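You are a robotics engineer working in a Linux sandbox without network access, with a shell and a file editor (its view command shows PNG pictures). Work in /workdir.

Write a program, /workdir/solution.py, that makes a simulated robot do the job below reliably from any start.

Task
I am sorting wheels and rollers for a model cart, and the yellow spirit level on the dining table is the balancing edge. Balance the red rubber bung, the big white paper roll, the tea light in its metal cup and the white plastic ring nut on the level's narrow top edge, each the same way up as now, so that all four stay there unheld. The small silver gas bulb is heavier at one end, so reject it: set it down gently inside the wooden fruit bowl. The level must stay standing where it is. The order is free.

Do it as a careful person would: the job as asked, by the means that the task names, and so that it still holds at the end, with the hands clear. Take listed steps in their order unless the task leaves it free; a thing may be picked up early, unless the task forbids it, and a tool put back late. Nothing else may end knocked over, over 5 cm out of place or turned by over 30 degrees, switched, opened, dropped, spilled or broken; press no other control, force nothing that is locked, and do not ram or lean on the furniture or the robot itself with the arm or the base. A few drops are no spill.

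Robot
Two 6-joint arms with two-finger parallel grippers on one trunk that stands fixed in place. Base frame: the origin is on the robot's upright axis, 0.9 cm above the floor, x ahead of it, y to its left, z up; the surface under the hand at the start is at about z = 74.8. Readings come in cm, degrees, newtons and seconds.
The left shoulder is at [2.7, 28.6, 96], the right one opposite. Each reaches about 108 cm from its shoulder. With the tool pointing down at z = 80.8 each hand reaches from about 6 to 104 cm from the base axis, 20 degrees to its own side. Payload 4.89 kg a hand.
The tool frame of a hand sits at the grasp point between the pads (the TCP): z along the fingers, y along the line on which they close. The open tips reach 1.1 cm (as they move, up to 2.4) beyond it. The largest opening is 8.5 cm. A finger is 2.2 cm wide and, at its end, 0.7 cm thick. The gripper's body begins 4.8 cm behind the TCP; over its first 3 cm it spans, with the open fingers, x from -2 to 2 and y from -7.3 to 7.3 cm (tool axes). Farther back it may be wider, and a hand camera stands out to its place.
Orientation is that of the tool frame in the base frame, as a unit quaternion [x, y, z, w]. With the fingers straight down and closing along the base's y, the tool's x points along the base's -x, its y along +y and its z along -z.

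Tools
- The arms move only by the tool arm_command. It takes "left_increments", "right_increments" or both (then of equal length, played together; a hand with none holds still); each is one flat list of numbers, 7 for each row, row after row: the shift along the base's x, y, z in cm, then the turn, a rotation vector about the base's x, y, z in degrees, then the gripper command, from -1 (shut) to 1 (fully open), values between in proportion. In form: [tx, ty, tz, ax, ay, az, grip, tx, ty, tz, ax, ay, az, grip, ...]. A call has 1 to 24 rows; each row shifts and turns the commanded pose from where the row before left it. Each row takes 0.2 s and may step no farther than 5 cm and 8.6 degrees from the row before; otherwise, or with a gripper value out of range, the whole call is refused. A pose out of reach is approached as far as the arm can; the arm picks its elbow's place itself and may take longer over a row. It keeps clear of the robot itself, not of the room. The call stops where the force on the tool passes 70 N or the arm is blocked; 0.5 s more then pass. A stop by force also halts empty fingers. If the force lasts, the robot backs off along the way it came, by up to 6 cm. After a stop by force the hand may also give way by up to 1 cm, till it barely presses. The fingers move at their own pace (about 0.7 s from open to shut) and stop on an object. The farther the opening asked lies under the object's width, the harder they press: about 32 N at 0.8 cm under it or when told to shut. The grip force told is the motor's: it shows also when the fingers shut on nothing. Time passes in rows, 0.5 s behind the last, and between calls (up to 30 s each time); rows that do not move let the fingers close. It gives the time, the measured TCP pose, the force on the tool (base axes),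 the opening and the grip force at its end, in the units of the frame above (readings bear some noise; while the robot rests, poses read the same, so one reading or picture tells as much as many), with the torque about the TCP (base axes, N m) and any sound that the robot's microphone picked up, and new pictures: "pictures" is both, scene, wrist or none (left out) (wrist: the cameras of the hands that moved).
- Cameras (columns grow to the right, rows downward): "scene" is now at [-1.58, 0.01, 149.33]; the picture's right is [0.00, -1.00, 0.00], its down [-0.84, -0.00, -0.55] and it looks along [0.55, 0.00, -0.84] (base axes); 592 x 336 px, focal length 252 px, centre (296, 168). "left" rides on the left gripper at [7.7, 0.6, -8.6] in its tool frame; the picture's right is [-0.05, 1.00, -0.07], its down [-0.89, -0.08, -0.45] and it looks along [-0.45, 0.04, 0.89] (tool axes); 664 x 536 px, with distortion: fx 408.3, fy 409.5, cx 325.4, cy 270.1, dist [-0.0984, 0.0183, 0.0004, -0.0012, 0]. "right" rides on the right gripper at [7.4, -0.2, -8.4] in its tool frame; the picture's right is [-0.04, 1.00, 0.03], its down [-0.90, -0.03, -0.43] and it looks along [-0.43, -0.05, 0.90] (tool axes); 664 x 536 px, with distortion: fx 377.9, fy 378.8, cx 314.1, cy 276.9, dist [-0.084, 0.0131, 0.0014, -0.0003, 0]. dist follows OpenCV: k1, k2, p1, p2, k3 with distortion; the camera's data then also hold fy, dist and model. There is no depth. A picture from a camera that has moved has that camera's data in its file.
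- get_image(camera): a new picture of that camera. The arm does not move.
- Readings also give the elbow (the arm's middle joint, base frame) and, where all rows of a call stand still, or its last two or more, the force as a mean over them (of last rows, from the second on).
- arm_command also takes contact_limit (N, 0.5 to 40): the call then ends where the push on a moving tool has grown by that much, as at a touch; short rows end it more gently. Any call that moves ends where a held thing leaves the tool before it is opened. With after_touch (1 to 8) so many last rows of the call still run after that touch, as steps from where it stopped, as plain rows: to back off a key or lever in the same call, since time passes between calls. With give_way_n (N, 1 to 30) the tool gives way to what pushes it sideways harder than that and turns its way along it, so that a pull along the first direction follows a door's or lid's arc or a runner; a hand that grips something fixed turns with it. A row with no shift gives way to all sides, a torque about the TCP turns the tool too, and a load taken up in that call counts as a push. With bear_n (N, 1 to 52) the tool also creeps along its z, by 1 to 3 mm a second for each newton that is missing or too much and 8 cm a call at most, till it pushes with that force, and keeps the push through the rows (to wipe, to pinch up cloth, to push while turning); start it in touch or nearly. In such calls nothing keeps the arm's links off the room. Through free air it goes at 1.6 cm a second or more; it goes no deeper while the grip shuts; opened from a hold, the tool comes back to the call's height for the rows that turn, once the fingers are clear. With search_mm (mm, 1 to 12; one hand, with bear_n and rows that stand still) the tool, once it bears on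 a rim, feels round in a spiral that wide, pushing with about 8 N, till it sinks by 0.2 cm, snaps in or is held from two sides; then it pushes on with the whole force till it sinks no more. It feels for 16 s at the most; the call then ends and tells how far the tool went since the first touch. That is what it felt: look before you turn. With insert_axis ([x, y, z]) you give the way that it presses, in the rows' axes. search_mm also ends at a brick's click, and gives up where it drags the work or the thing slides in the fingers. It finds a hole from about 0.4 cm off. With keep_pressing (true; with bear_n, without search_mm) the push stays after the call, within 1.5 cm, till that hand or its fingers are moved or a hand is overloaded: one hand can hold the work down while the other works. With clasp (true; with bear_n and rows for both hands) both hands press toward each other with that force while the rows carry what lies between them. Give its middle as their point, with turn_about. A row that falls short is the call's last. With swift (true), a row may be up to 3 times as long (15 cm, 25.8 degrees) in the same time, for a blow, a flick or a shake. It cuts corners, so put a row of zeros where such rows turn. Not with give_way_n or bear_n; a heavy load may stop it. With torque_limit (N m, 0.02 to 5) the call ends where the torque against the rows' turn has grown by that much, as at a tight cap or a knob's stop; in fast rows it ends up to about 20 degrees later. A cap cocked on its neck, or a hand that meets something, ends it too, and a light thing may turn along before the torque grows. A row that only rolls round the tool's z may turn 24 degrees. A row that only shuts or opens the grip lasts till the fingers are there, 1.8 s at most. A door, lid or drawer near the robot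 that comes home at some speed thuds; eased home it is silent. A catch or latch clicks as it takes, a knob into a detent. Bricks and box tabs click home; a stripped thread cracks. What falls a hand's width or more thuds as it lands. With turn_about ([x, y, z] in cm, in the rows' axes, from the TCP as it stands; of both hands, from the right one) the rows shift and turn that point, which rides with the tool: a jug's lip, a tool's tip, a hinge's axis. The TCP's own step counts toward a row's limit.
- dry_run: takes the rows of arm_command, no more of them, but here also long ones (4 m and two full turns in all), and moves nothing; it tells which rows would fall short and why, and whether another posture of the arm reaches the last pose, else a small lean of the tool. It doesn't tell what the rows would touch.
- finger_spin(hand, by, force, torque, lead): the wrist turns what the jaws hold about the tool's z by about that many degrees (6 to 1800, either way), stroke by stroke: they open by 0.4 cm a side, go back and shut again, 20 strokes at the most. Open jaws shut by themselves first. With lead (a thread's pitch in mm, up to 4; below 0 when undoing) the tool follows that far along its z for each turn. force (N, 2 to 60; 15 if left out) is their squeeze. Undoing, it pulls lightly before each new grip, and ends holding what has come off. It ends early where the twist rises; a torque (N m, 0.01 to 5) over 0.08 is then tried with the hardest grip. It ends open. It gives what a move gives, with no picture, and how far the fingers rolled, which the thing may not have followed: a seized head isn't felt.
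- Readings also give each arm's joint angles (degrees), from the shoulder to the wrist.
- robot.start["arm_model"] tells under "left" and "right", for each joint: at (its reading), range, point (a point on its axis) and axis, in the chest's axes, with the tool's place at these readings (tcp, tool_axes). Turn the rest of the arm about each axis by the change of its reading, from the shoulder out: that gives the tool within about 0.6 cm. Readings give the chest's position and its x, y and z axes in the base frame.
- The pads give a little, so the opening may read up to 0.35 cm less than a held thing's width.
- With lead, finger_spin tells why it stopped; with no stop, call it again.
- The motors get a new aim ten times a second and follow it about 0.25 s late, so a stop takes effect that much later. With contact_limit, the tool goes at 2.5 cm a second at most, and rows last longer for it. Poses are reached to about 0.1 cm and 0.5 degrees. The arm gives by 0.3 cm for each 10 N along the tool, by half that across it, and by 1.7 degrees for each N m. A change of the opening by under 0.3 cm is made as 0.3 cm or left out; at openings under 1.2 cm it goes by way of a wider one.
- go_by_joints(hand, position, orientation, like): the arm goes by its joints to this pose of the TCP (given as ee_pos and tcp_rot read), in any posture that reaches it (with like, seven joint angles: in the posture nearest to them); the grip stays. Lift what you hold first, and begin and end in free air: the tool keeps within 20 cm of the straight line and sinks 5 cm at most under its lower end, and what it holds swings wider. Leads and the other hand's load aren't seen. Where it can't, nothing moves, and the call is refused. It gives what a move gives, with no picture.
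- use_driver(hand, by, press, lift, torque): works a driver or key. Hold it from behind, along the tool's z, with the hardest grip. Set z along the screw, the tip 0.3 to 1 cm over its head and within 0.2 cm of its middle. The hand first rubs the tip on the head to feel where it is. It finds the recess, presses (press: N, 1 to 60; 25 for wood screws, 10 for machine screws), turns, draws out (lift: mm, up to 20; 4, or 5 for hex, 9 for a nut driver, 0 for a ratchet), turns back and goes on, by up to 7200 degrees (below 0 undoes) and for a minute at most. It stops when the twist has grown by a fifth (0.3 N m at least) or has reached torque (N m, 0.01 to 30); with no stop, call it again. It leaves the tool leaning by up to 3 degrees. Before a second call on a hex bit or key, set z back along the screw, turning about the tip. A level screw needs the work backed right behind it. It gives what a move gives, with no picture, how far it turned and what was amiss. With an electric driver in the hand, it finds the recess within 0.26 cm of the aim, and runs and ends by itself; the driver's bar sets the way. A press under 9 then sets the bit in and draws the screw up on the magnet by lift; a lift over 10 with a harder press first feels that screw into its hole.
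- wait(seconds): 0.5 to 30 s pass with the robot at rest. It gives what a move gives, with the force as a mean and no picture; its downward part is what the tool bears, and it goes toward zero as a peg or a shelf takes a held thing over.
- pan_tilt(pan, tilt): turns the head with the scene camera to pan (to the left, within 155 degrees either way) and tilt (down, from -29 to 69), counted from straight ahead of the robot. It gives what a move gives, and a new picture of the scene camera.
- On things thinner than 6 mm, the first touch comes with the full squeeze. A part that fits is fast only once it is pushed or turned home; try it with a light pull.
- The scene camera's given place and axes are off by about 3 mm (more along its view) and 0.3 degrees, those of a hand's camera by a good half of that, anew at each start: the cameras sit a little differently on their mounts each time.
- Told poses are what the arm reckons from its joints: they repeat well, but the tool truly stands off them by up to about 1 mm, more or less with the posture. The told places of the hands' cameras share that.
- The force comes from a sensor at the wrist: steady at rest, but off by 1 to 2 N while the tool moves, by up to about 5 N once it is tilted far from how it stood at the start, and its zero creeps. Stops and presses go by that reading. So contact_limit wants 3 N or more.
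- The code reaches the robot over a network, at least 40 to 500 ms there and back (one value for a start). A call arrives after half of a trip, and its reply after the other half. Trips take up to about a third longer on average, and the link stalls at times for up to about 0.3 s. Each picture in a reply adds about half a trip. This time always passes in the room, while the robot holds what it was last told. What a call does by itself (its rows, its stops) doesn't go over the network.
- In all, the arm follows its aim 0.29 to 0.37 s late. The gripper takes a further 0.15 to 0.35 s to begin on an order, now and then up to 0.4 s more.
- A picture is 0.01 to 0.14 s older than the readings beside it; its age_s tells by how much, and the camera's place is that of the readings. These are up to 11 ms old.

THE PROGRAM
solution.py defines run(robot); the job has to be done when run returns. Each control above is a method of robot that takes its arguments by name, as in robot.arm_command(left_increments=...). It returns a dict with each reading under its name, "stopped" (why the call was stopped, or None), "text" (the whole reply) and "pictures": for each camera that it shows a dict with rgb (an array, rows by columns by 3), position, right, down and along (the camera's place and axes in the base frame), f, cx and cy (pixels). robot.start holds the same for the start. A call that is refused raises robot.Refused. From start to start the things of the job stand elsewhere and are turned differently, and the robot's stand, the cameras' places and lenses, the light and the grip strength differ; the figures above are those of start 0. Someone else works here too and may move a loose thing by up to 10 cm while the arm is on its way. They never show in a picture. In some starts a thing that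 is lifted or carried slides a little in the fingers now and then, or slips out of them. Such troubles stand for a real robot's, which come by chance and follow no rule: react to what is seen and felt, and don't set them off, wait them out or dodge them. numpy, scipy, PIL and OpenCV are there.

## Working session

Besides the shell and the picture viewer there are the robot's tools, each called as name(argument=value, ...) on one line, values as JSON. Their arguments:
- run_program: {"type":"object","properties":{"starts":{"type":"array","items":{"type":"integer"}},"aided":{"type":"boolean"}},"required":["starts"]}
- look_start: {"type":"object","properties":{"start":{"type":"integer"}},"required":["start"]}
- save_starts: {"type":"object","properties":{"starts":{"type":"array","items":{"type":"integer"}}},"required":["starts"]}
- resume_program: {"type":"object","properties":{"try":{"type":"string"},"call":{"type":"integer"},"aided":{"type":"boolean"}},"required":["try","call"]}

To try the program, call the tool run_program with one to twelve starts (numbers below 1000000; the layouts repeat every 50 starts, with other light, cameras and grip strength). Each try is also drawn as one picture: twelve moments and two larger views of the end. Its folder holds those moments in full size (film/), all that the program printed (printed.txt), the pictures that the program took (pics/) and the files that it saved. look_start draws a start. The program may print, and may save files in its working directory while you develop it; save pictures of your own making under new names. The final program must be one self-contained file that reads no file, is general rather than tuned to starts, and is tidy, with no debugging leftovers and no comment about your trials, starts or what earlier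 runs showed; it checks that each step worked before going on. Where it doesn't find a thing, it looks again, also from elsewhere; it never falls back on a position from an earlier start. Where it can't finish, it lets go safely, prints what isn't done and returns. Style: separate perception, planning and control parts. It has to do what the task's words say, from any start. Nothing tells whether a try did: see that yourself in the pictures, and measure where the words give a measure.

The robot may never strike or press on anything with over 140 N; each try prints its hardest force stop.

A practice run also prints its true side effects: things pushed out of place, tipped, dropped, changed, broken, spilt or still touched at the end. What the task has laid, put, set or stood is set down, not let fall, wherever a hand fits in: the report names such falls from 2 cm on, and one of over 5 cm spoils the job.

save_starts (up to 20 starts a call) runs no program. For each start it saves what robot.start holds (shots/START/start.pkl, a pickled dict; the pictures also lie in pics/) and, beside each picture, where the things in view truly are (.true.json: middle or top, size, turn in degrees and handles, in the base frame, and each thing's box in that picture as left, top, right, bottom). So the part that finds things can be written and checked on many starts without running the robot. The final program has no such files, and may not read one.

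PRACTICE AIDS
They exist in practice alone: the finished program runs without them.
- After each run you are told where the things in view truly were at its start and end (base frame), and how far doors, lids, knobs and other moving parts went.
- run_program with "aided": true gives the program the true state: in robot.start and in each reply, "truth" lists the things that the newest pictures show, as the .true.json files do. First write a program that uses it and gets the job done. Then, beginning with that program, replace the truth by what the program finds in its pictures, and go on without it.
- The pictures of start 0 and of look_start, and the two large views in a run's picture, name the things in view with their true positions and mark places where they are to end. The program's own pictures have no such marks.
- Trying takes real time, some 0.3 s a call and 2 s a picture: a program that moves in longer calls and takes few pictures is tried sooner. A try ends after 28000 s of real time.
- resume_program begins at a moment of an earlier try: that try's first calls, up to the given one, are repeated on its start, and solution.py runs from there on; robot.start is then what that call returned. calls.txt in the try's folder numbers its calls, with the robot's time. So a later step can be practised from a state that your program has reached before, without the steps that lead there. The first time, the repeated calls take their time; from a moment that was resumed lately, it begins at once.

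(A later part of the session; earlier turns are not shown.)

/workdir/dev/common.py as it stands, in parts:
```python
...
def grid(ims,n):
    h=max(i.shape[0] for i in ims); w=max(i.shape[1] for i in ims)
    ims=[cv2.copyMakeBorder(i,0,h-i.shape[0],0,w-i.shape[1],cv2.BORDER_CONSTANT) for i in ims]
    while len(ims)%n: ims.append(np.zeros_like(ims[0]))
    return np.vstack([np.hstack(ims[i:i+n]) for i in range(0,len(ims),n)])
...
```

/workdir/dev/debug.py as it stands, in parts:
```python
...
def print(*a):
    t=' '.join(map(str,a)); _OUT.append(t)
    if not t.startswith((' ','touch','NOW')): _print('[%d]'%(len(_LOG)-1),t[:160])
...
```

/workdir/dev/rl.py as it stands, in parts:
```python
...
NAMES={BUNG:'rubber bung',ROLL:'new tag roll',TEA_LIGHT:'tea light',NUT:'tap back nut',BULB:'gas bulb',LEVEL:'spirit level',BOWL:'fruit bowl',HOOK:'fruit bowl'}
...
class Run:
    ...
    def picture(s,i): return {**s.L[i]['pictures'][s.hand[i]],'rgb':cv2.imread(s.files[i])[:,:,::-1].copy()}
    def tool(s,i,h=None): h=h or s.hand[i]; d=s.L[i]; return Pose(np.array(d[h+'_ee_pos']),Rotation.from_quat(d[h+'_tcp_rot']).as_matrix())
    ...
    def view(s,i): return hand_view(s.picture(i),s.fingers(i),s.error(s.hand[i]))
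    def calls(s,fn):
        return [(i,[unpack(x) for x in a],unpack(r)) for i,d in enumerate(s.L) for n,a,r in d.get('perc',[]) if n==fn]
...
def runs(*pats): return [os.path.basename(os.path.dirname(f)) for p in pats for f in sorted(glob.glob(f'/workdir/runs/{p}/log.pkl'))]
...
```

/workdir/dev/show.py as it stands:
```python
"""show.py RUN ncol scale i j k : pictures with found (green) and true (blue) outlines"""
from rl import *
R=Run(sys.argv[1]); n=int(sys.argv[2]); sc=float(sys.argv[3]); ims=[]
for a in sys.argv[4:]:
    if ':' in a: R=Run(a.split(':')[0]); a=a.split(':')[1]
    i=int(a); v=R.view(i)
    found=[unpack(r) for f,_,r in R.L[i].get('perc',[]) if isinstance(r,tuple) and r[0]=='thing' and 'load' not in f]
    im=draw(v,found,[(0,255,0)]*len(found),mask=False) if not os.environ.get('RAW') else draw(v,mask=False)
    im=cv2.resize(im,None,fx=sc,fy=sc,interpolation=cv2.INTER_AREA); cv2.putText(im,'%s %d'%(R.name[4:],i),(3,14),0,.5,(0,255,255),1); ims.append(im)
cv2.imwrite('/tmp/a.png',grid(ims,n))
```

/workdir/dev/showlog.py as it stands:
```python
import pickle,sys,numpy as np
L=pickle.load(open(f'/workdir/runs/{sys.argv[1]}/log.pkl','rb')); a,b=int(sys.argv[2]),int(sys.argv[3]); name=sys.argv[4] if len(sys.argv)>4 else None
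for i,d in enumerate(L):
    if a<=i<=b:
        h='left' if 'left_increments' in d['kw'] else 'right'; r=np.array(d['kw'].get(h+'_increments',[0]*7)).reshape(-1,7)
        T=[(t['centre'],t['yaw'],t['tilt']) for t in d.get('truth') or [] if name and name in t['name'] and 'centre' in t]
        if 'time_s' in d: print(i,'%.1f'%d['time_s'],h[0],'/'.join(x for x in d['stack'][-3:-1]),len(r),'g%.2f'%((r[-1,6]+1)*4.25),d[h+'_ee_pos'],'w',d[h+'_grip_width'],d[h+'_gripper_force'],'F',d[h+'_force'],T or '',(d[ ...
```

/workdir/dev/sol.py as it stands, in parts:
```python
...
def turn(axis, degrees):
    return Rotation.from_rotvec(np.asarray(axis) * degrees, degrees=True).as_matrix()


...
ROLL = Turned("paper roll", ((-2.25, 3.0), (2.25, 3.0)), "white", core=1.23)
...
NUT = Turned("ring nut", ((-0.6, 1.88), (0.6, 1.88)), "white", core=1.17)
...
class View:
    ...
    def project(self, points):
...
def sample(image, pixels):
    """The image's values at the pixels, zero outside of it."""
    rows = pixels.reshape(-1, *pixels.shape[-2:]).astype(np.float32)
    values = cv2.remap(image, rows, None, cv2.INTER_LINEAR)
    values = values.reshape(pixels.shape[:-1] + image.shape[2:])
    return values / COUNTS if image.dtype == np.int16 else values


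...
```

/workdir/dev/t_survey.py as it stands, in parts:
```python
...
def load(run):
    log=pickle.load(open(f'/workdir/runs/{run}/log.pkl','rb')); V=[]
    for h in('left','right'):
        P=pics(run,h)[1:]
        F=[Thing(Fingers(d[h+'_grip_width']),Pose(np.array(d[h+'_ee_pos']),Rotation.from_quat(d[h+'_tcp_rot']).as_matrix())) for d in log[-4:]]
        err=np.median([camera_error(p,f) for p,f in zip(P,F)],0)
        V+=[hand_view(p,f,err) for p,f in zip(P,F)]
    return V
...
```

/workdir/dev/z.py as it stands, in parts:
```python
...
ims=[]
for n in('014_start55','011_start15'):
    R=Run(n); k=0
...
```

View /tmp/a.png

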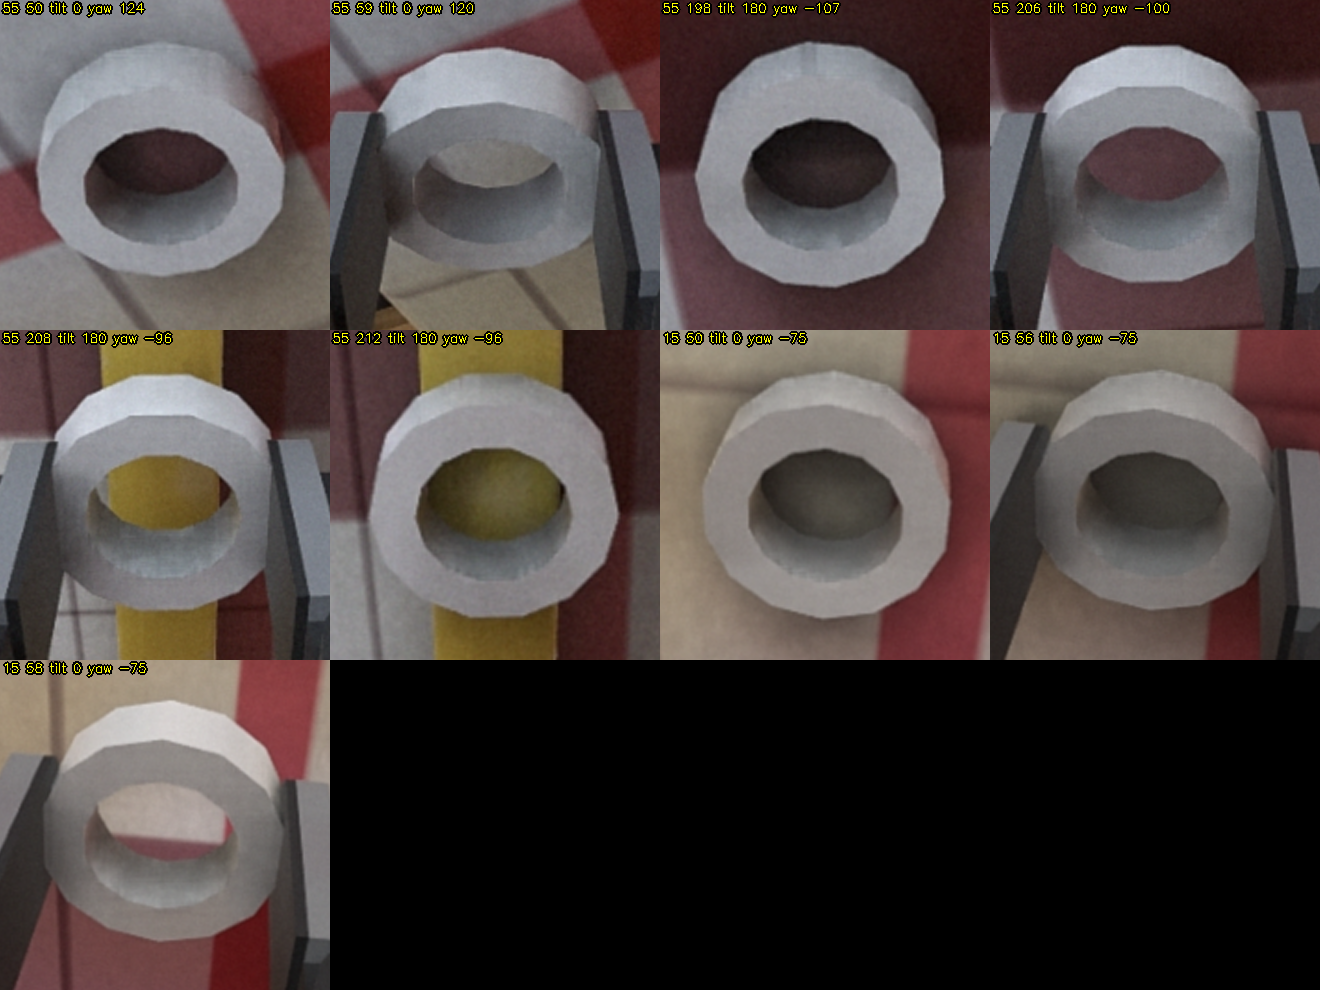

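```bash
cd /workdir/dev; cat > t_tex.py <<'E'
from rl import *
sh={'nut':NUT,'roll':ROLL}[sys.argv[1]]; nm=NAMES[sh]; r=sh.radius*1.1
ims=[]; acc={0:[],180:[]}
for n in runs('014_start55','011_start15','013*','014_start5[0-4]'):
    R=Run(n); k=0
    for i,a,res in R.calls('track'):
        if res is None or res.shape is not sh: continue
        T=R.T[i][nm]
        if np.linalg.norm(res.position-R.tool(i).position)>9 or T['tilt'] not in acc: continue
        v=R.view(i); im=np.log(R.picture(i)['rgb'].astype(np.float32).mean(2)+5)
        x,y=np.meshgrid(np.linspace(-r,r,200),np.linspace(r,-r,200)); P=np.dstack([x,y,0*x+sh.length/2])@turn(Z,T['yaw']).T+res.position
        f=sample(im,v.project(P)); m=np.float32((np.hypot(x,y)>sh.core+.1)&(np.hypot(x,y)<sh.radius-.13))
        g=lambda s:cv2.GaussianBlur(f*m,(0,0),s)/(cv2.GaussianBlur(m,(0,0),s)+1e-6)
        hp=(g(2.5)-g(14))*m; acc[T['tilt']].append(hp)
        o=np.uint8(np.clip(128+hp*4000,0,255)); cv2.putText(o,'%s %d t%d'%(n[9:],i,T['tilt']),(55,105),0,.45,255); ims.append(o)
ims=ims[:22]+[np.uint8(np.clip(128+np.mean(acc[k],0)*8000,0,255)) for k in acc if acc[k]]
cv2.imwrite('/tmp/a.png',grid(ims,6)); print({k:len(v) for k,v in acc.items()})
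E
python3 t_tex.py nut
```

```text
{0: 33, 180: 2}
```

View /tmp/a.png

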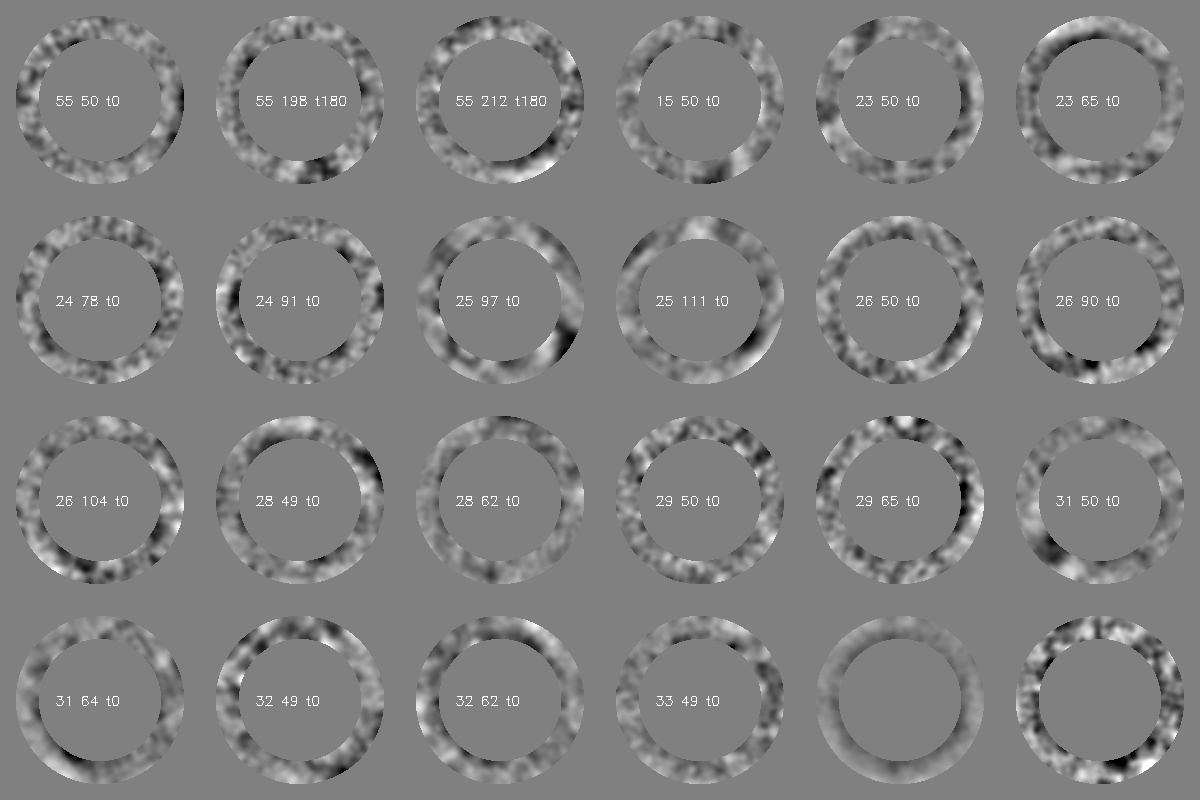

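```bash
cd /workdir/dev; sed -n '/^Looking again: rubber bung: stopped in row 8/,/stopped in row 24/p' ../runs/014_start30/out.txt | cut -c1-130; python3 showlog.py 014_start30 111 114 bung; python3 showlog.py 014_start30 144 155 bung; python3 show.py 014_start30 3 0.7 144 146 155
```

```text
Looking again: rubber bung: stopped in row 8 (left hand): the held thing left the tool
  [114] track_load: None (0.0s)
  [116] plan_path: free n15 z  (0.0s)
  [135] find_table: 75.45 vs [75.4, 80.6] (0.5s)
  [135] find_level: spirit level e[-0.04  0.06  0.05] a0.3 sc0.86 tilt 0/0 (0.4s)
  [135] find_bowl: fruit bowl e[ 0.1  -0.15  0.05]  sc0.92 tilt 0/0 (0.2s)
  [139] find_hook: banana hook e[ 0.1  -0.15  0.05] a0 sc0.74 tilt 0/0 (0.1s)
  [139] find_small_things: 
      paper roll e[ 0.08 -0.05  0.1 ]  sc0.84 tilt 0/0
      ring nut e[-0.06  0.01  0.05]  sc0.83 tilt 0/0
      tea light e[ 0.   -0.06  0.1 ]  sc0.82 tilt 0/0
      gas bulb e[ 0.12 -0.03  0.03] a1 sc0.75 tilt 90/18
      rubber bung e[ 0.18 -0.09  0.23]  sc0.69 tilt 90/96 (10.4s)
  [139] plan_transfer: rubber bung right cost 8.0 lean -40 at [-6.3  0.   5.2] (0.4s)
  [141] plan_path: free n29 z  (0.0s)
  [144] track: rubber bung e[ 0.34 -0.05  0.23]  sc0.67 tilt 90/96 (0.2s)
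  [146] track: rubber bung e[ 0.69 -0.01  0.23]  sc0.53 tilt 90/96 (0.1s)
  grip asked 2.66 3.04 16.5
  [155] track_load: moved [0. 0. 0.] rubber bung e[ 0.7  -0.04  0.22]  sc0.44 tilt 90/96 w3.04 (0.0s)
  [155] plan_path: load n52 z 6 6 6 6 6 6 6 6 6 6 6 6 6 6 6 6 6 6 6 6 6 6 6 9 10 10 (0.1s)
Looking again: rubber bung: stopped in row 24 (right hand): the held thing left the tool
111 225.4 l go/move 4 g2.66 [34.42, 8.62, 80.92] w 3.12 17.9 F [0.4, -0.7, -0.2] [([34.4, 8.6, 79.7], 128.0, 0)] 
112 226.3 l check_load/look 1 g2.66 [34.43, 8.61, 80.92] w 3.12 17.3 F [0.2, -0.5, -0.4] [([34.4, 8.6, 79.7], 128.0, 0)] 
113 228.4 l travel/move 20 g2.66 [47.06, 8.55, 80.92] w 2.68 0.0 F [0.2, -0.7, 0.6] [([43.8, 8.4, 77.0], 82.0, 96)] stopped in row 8 (left hand): the held thing left the tool; the commanded pose is now the measured one
114 229.3 l check_load/look 1 g2.66 [47.02, 8.55, 80.92] w 2.68 0.1 F [0.1, -0.3, 0.3] [([43.8, 8.6, 77.0], 82.0, 96)] 
144 299.7 r find_again/look 1 g5.96 [44.73, 8.4, 89.03] w 6.0 0.1 F [1.6, 0.8, -0.7] [([43.8, 8.6, 77.0], 82.0, 96)] 
145 303.8 r transfer/reach_around 16 g5.96 [44.91, 8.6, 82.67] w 6.0 0.1 F [2.0, 0.5, -1.2] [([43.8, 8.6, 77.0], 82.0, 96)] 
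146 304.7 r find_again/look 1 g5.96 [44.91, 8.6, 82.68] w 6.0 0.1 F [1.9, 0.6, -1.2] [([43.8, 8.6, 77.0], 82.0, 96)] 
147 308.0 r transfer/reach_around 12 g5.96 [45.33, 8.58, 78.16] w 6.0 0.1 F [1.1, 1.1, -0.9] [([43.8, 8.6, 77.0], 82.0, 96)] 
148 309.9 r grip/set_opening 4 g4.56 [45.33, 8.57, 78.16] w 4.6 0.1 F [1.6, 1.1, -0.8] [([43.8, 8.6, 77.0], 82.0, 96)] 
149 311.6 r grip/set_opening 4 g3.94 [45.33, 8.57, 78.16] w 4.0 0.0 F [1.4, 1.0, -1.0] [([43.8, 8.6, 77.0], 82.0, 96)] 
150 313.1 r grip/set_opening 4 g3.62 [45.33, 8.57, 78.16] w 3.6 0.0 F [1.6, 1.0, -0.7] [([43.8, 8.5, 77.0], 82.0, 96)] 
151 314.6 r grip/set_opening 4 g3.30 [45.33, 8.57, 78.17] w 3.32 1.1 F [1.7, 1.0, -0.5] [([43.8, 8.6, 77.0], 81.0, 96)] 
152 316.5 r grip/set_opening 4 g2.98 [45.34, 8.58, 78.18] w 3.16 4.9 F [1.4, 1.3, -0.2] [([43.8, 8.6, 77.0], 81.0, 96)] 
153 318.2 r grip/set_opening 4 g2.66 [45.34, 8.58, 78.19] w 3.04 16.5 F [1.1, 1.1, 2.2] [([43.8, 8.6, 77.0], 81.0, 96)] 
154 319.9 r go/move 5 g2.66 [45.25, 8.55, 81.91] w 3.04 16.0 F [1.0, 0.7, -1.6] [([43.7, 8.6, 80.8], 81.0, 96)] 
155 320.8 r check_load/look 1 g2.66 [45.25, 8.55, 81.88] w 3.04 16.1 F [1.0, 0.7, -1.7] [([43.7, 8.6, 80.7], 81.0, 96)] 
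```

View /tmp/a.png

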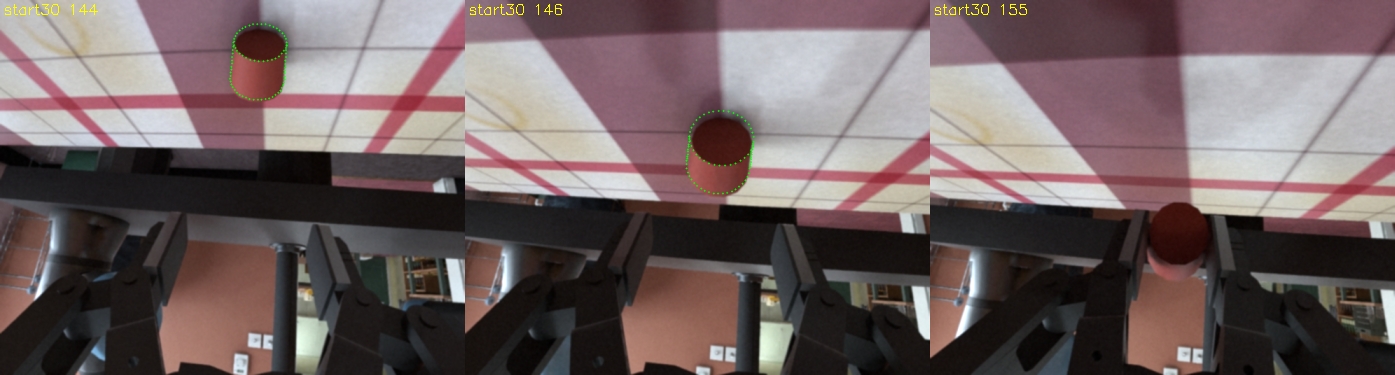

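```bash
cd /workdir/dev; cat > z.py <<'E'
import pickle,glob,sys,numpy as np
for f in sorted(glob.glob('/workdir/runs/01[234]*/log.pkl')):
    L=pickle.load(open(f,'rb')); seq=[]; T=None
    for i,d in enumerate(L):
        for t in d.get('truth') or []:
            if t['name']=='rubber bung': T=t
        if 'grip' in d.get('stack',[]) and 'time_s' in d:
            h='left' if 'left_increments' in d['kw'] else 'right'
            if np.linalg.norm(np.subtract(T['centre'],d[h+'_ee_pos']))<3:
                if not seq: seq.append('dz %.2f'%(d[h+'_ee_pos'][2]-T['centre'][2]))
                else: seq.append('%.2f>%.2f(%.0f)F%.0f'%((d['kw'][h+'_increments'][-1]+1)*4.25,d[h+'_grip_width'],d[h+'_gripper_force'],d[h+'_force'][2]))
        elif seq:
            print(f.split('/')[-2],h[0],' '.join(seq)); seq=[]
print(T)
E
python3 z.py
```

```text
012_start20 l dz 1.20 3.94>3.93(0)F-0 3.62>3.64(0)F-0 3.30>3.41(3)F0 2.98>3.31(16)F0
012_start21 r dz 1.06 3.94>4.00(0)F1 3.62>3.60(0)F1 3.30>3.40(5)F1 2.98>3.32(20)F1
012_start22 r dz 1.27 3.94>4.00(0)F0 3.62>3.59(0)F0 3.30>3.44(6)F0 2.98>3.37(23)F0
013_start23 l dz 1.23 3.94>3.99(0)F0 3.62>3.60(0)F0 3.30>3.39(3)F1 2.98>3.24(15)F1
013_start24 l dz 1.23 3.94>3.96(0)F0 3.62>3.66(0)F-0 3.30>3.37(3)F0 2.98>3.26(11)F2
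013_start25 l dz 0.86 3.94>3.91(0)F1 3.62>3.64(0)F1 3.30>3.54(9)F1 2.98>3.43(34)F1
013_start26 l dz 1.20 3.94>3.93(0)F0 3.62>3.63(0)F0 3.30>3.44(6)F0 2.98>3.28(15)F0
013_start28 r dz 1.28 3.94>3.96(0)F-0 3.62>3.67(0)F-0 3.30>3.40(5)F-0 2.98>3.29(16)F0
013_start29 l dz 0.96 3.94>3.93(0)F1 3.62>3.64(0)F1 3.30>3.43(5)F1 2.98>3.25(13)F1
013_start31 l dz 1.33 3.94>3.92(0)F0 3.62>3.63(0)F0 3.30>3.43(4)F0 2.98>3.37(18)F0
013_start31 l dz 1.22 3.94>3.92(0)F0 3.62>3.63(0)F0 3.30>3.43(3)F0 2.98>3.37(19)F0
013_start32 l dz 1.17 3.94>3.95(0)F1 3.62>3.69(0)F1 3.30>3.38(4)F1 2.98>3.31(12)F1
013_start32 l dz 1.09 3.94>3.91(0)F1 3.62>3.65(0)F2 3.30>3.88(1)F2 2.98>3.31(14)F1
013_start33 l dz 1.28 3.94>4.00(0)F0 3.62>3.60(0)F0 3.30>3.41(3)F0 2.98>3.25(16)F-0
013_start34 r dz 1.03 3.94>3.93(0)F0 3.62>3.64(0)F0 3.30>3.49(6)F-0 2.98>3.43(23)F0
014_start27 l dz 1.06 3.94>4.01(0)F0 3.62>3.60(0)F-0 3.30>3.48(4)F-0 2.98>3.43(11)F-0
014_start30 l dz 1.16 3.94>3.96(0)F1 3.62>3.64(0)F1 3.30>3.36(2)F1 2.98>3.20(6)F1 2.66>3.12(18)F1
014_start30 r dz 1.16 3.94>4.00(0)F-1 3.62>3.60(0)F-1 3.30>3.32(1)F-0 2.98>3.16(5)F-0 2.66>3.04(16)F2
014_start36 l dz 0.87 3.94>3.97(0)F0 3.62>3.67(1)F1 3.30>3.43(8)F1 2.98>3.32(28)F3
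014_start37 l dz 1.34 3.94>3.92(0)F0 3.62>3.65(0)F1 3.30>3.44(3)F1 2.98>3.39(15)F0
014_start50 r dz 1.23 3.94>3.91(0)F1 3.62>3.60(0)F0 3.30>3.26(8)F1 2.98>3.20(15)F0
014_start51 r dz 1.17 3.94>3.97(0)F1 3.62>3.65(0)F0 3.30>3.36(3)F0 2.98>3.17(9)F1 2.66>3.14(16)F1
014_start52 r dz 1.17 3.94>3.91(0)F0 3.62>3.65(0)F0 3.30>4.08(2)F0 2.98>3.31(8)F0 2.66>3.29(13)F0
014_start53 l dz 1.25 3.94>3.98(0)F0 3.62>3.67(0)F0 3.30>3.43(3)F0 2.98>3.31(11)F0
014_start54 l dz 1.06 3.94>3.95(0)F1 3.62>3.65(0)F1 3.30>3.36(8)F3 2.98>3.25(20)F4
014_start55 l dz 1.16 3.94>3.92(0)F0 3.62>3.63(0)F0 3.30>3.44(2)F0 2.98>3.33(12)F1
014_start56 l dz 1.39 3.94>3.91(0)F0 3.62>3.65(0)F0 3.30>4.24(0)F-0 2.98>3.33(12)F0
{'name': 'rubber bung', 'centre': [72.9, -11.6, 81.5], 'size': [3.6, 3.6, 2.8], 'yaw': -16.0, 'tilt': 0, 'foot_top_z': [80.1, 82.9]}
```

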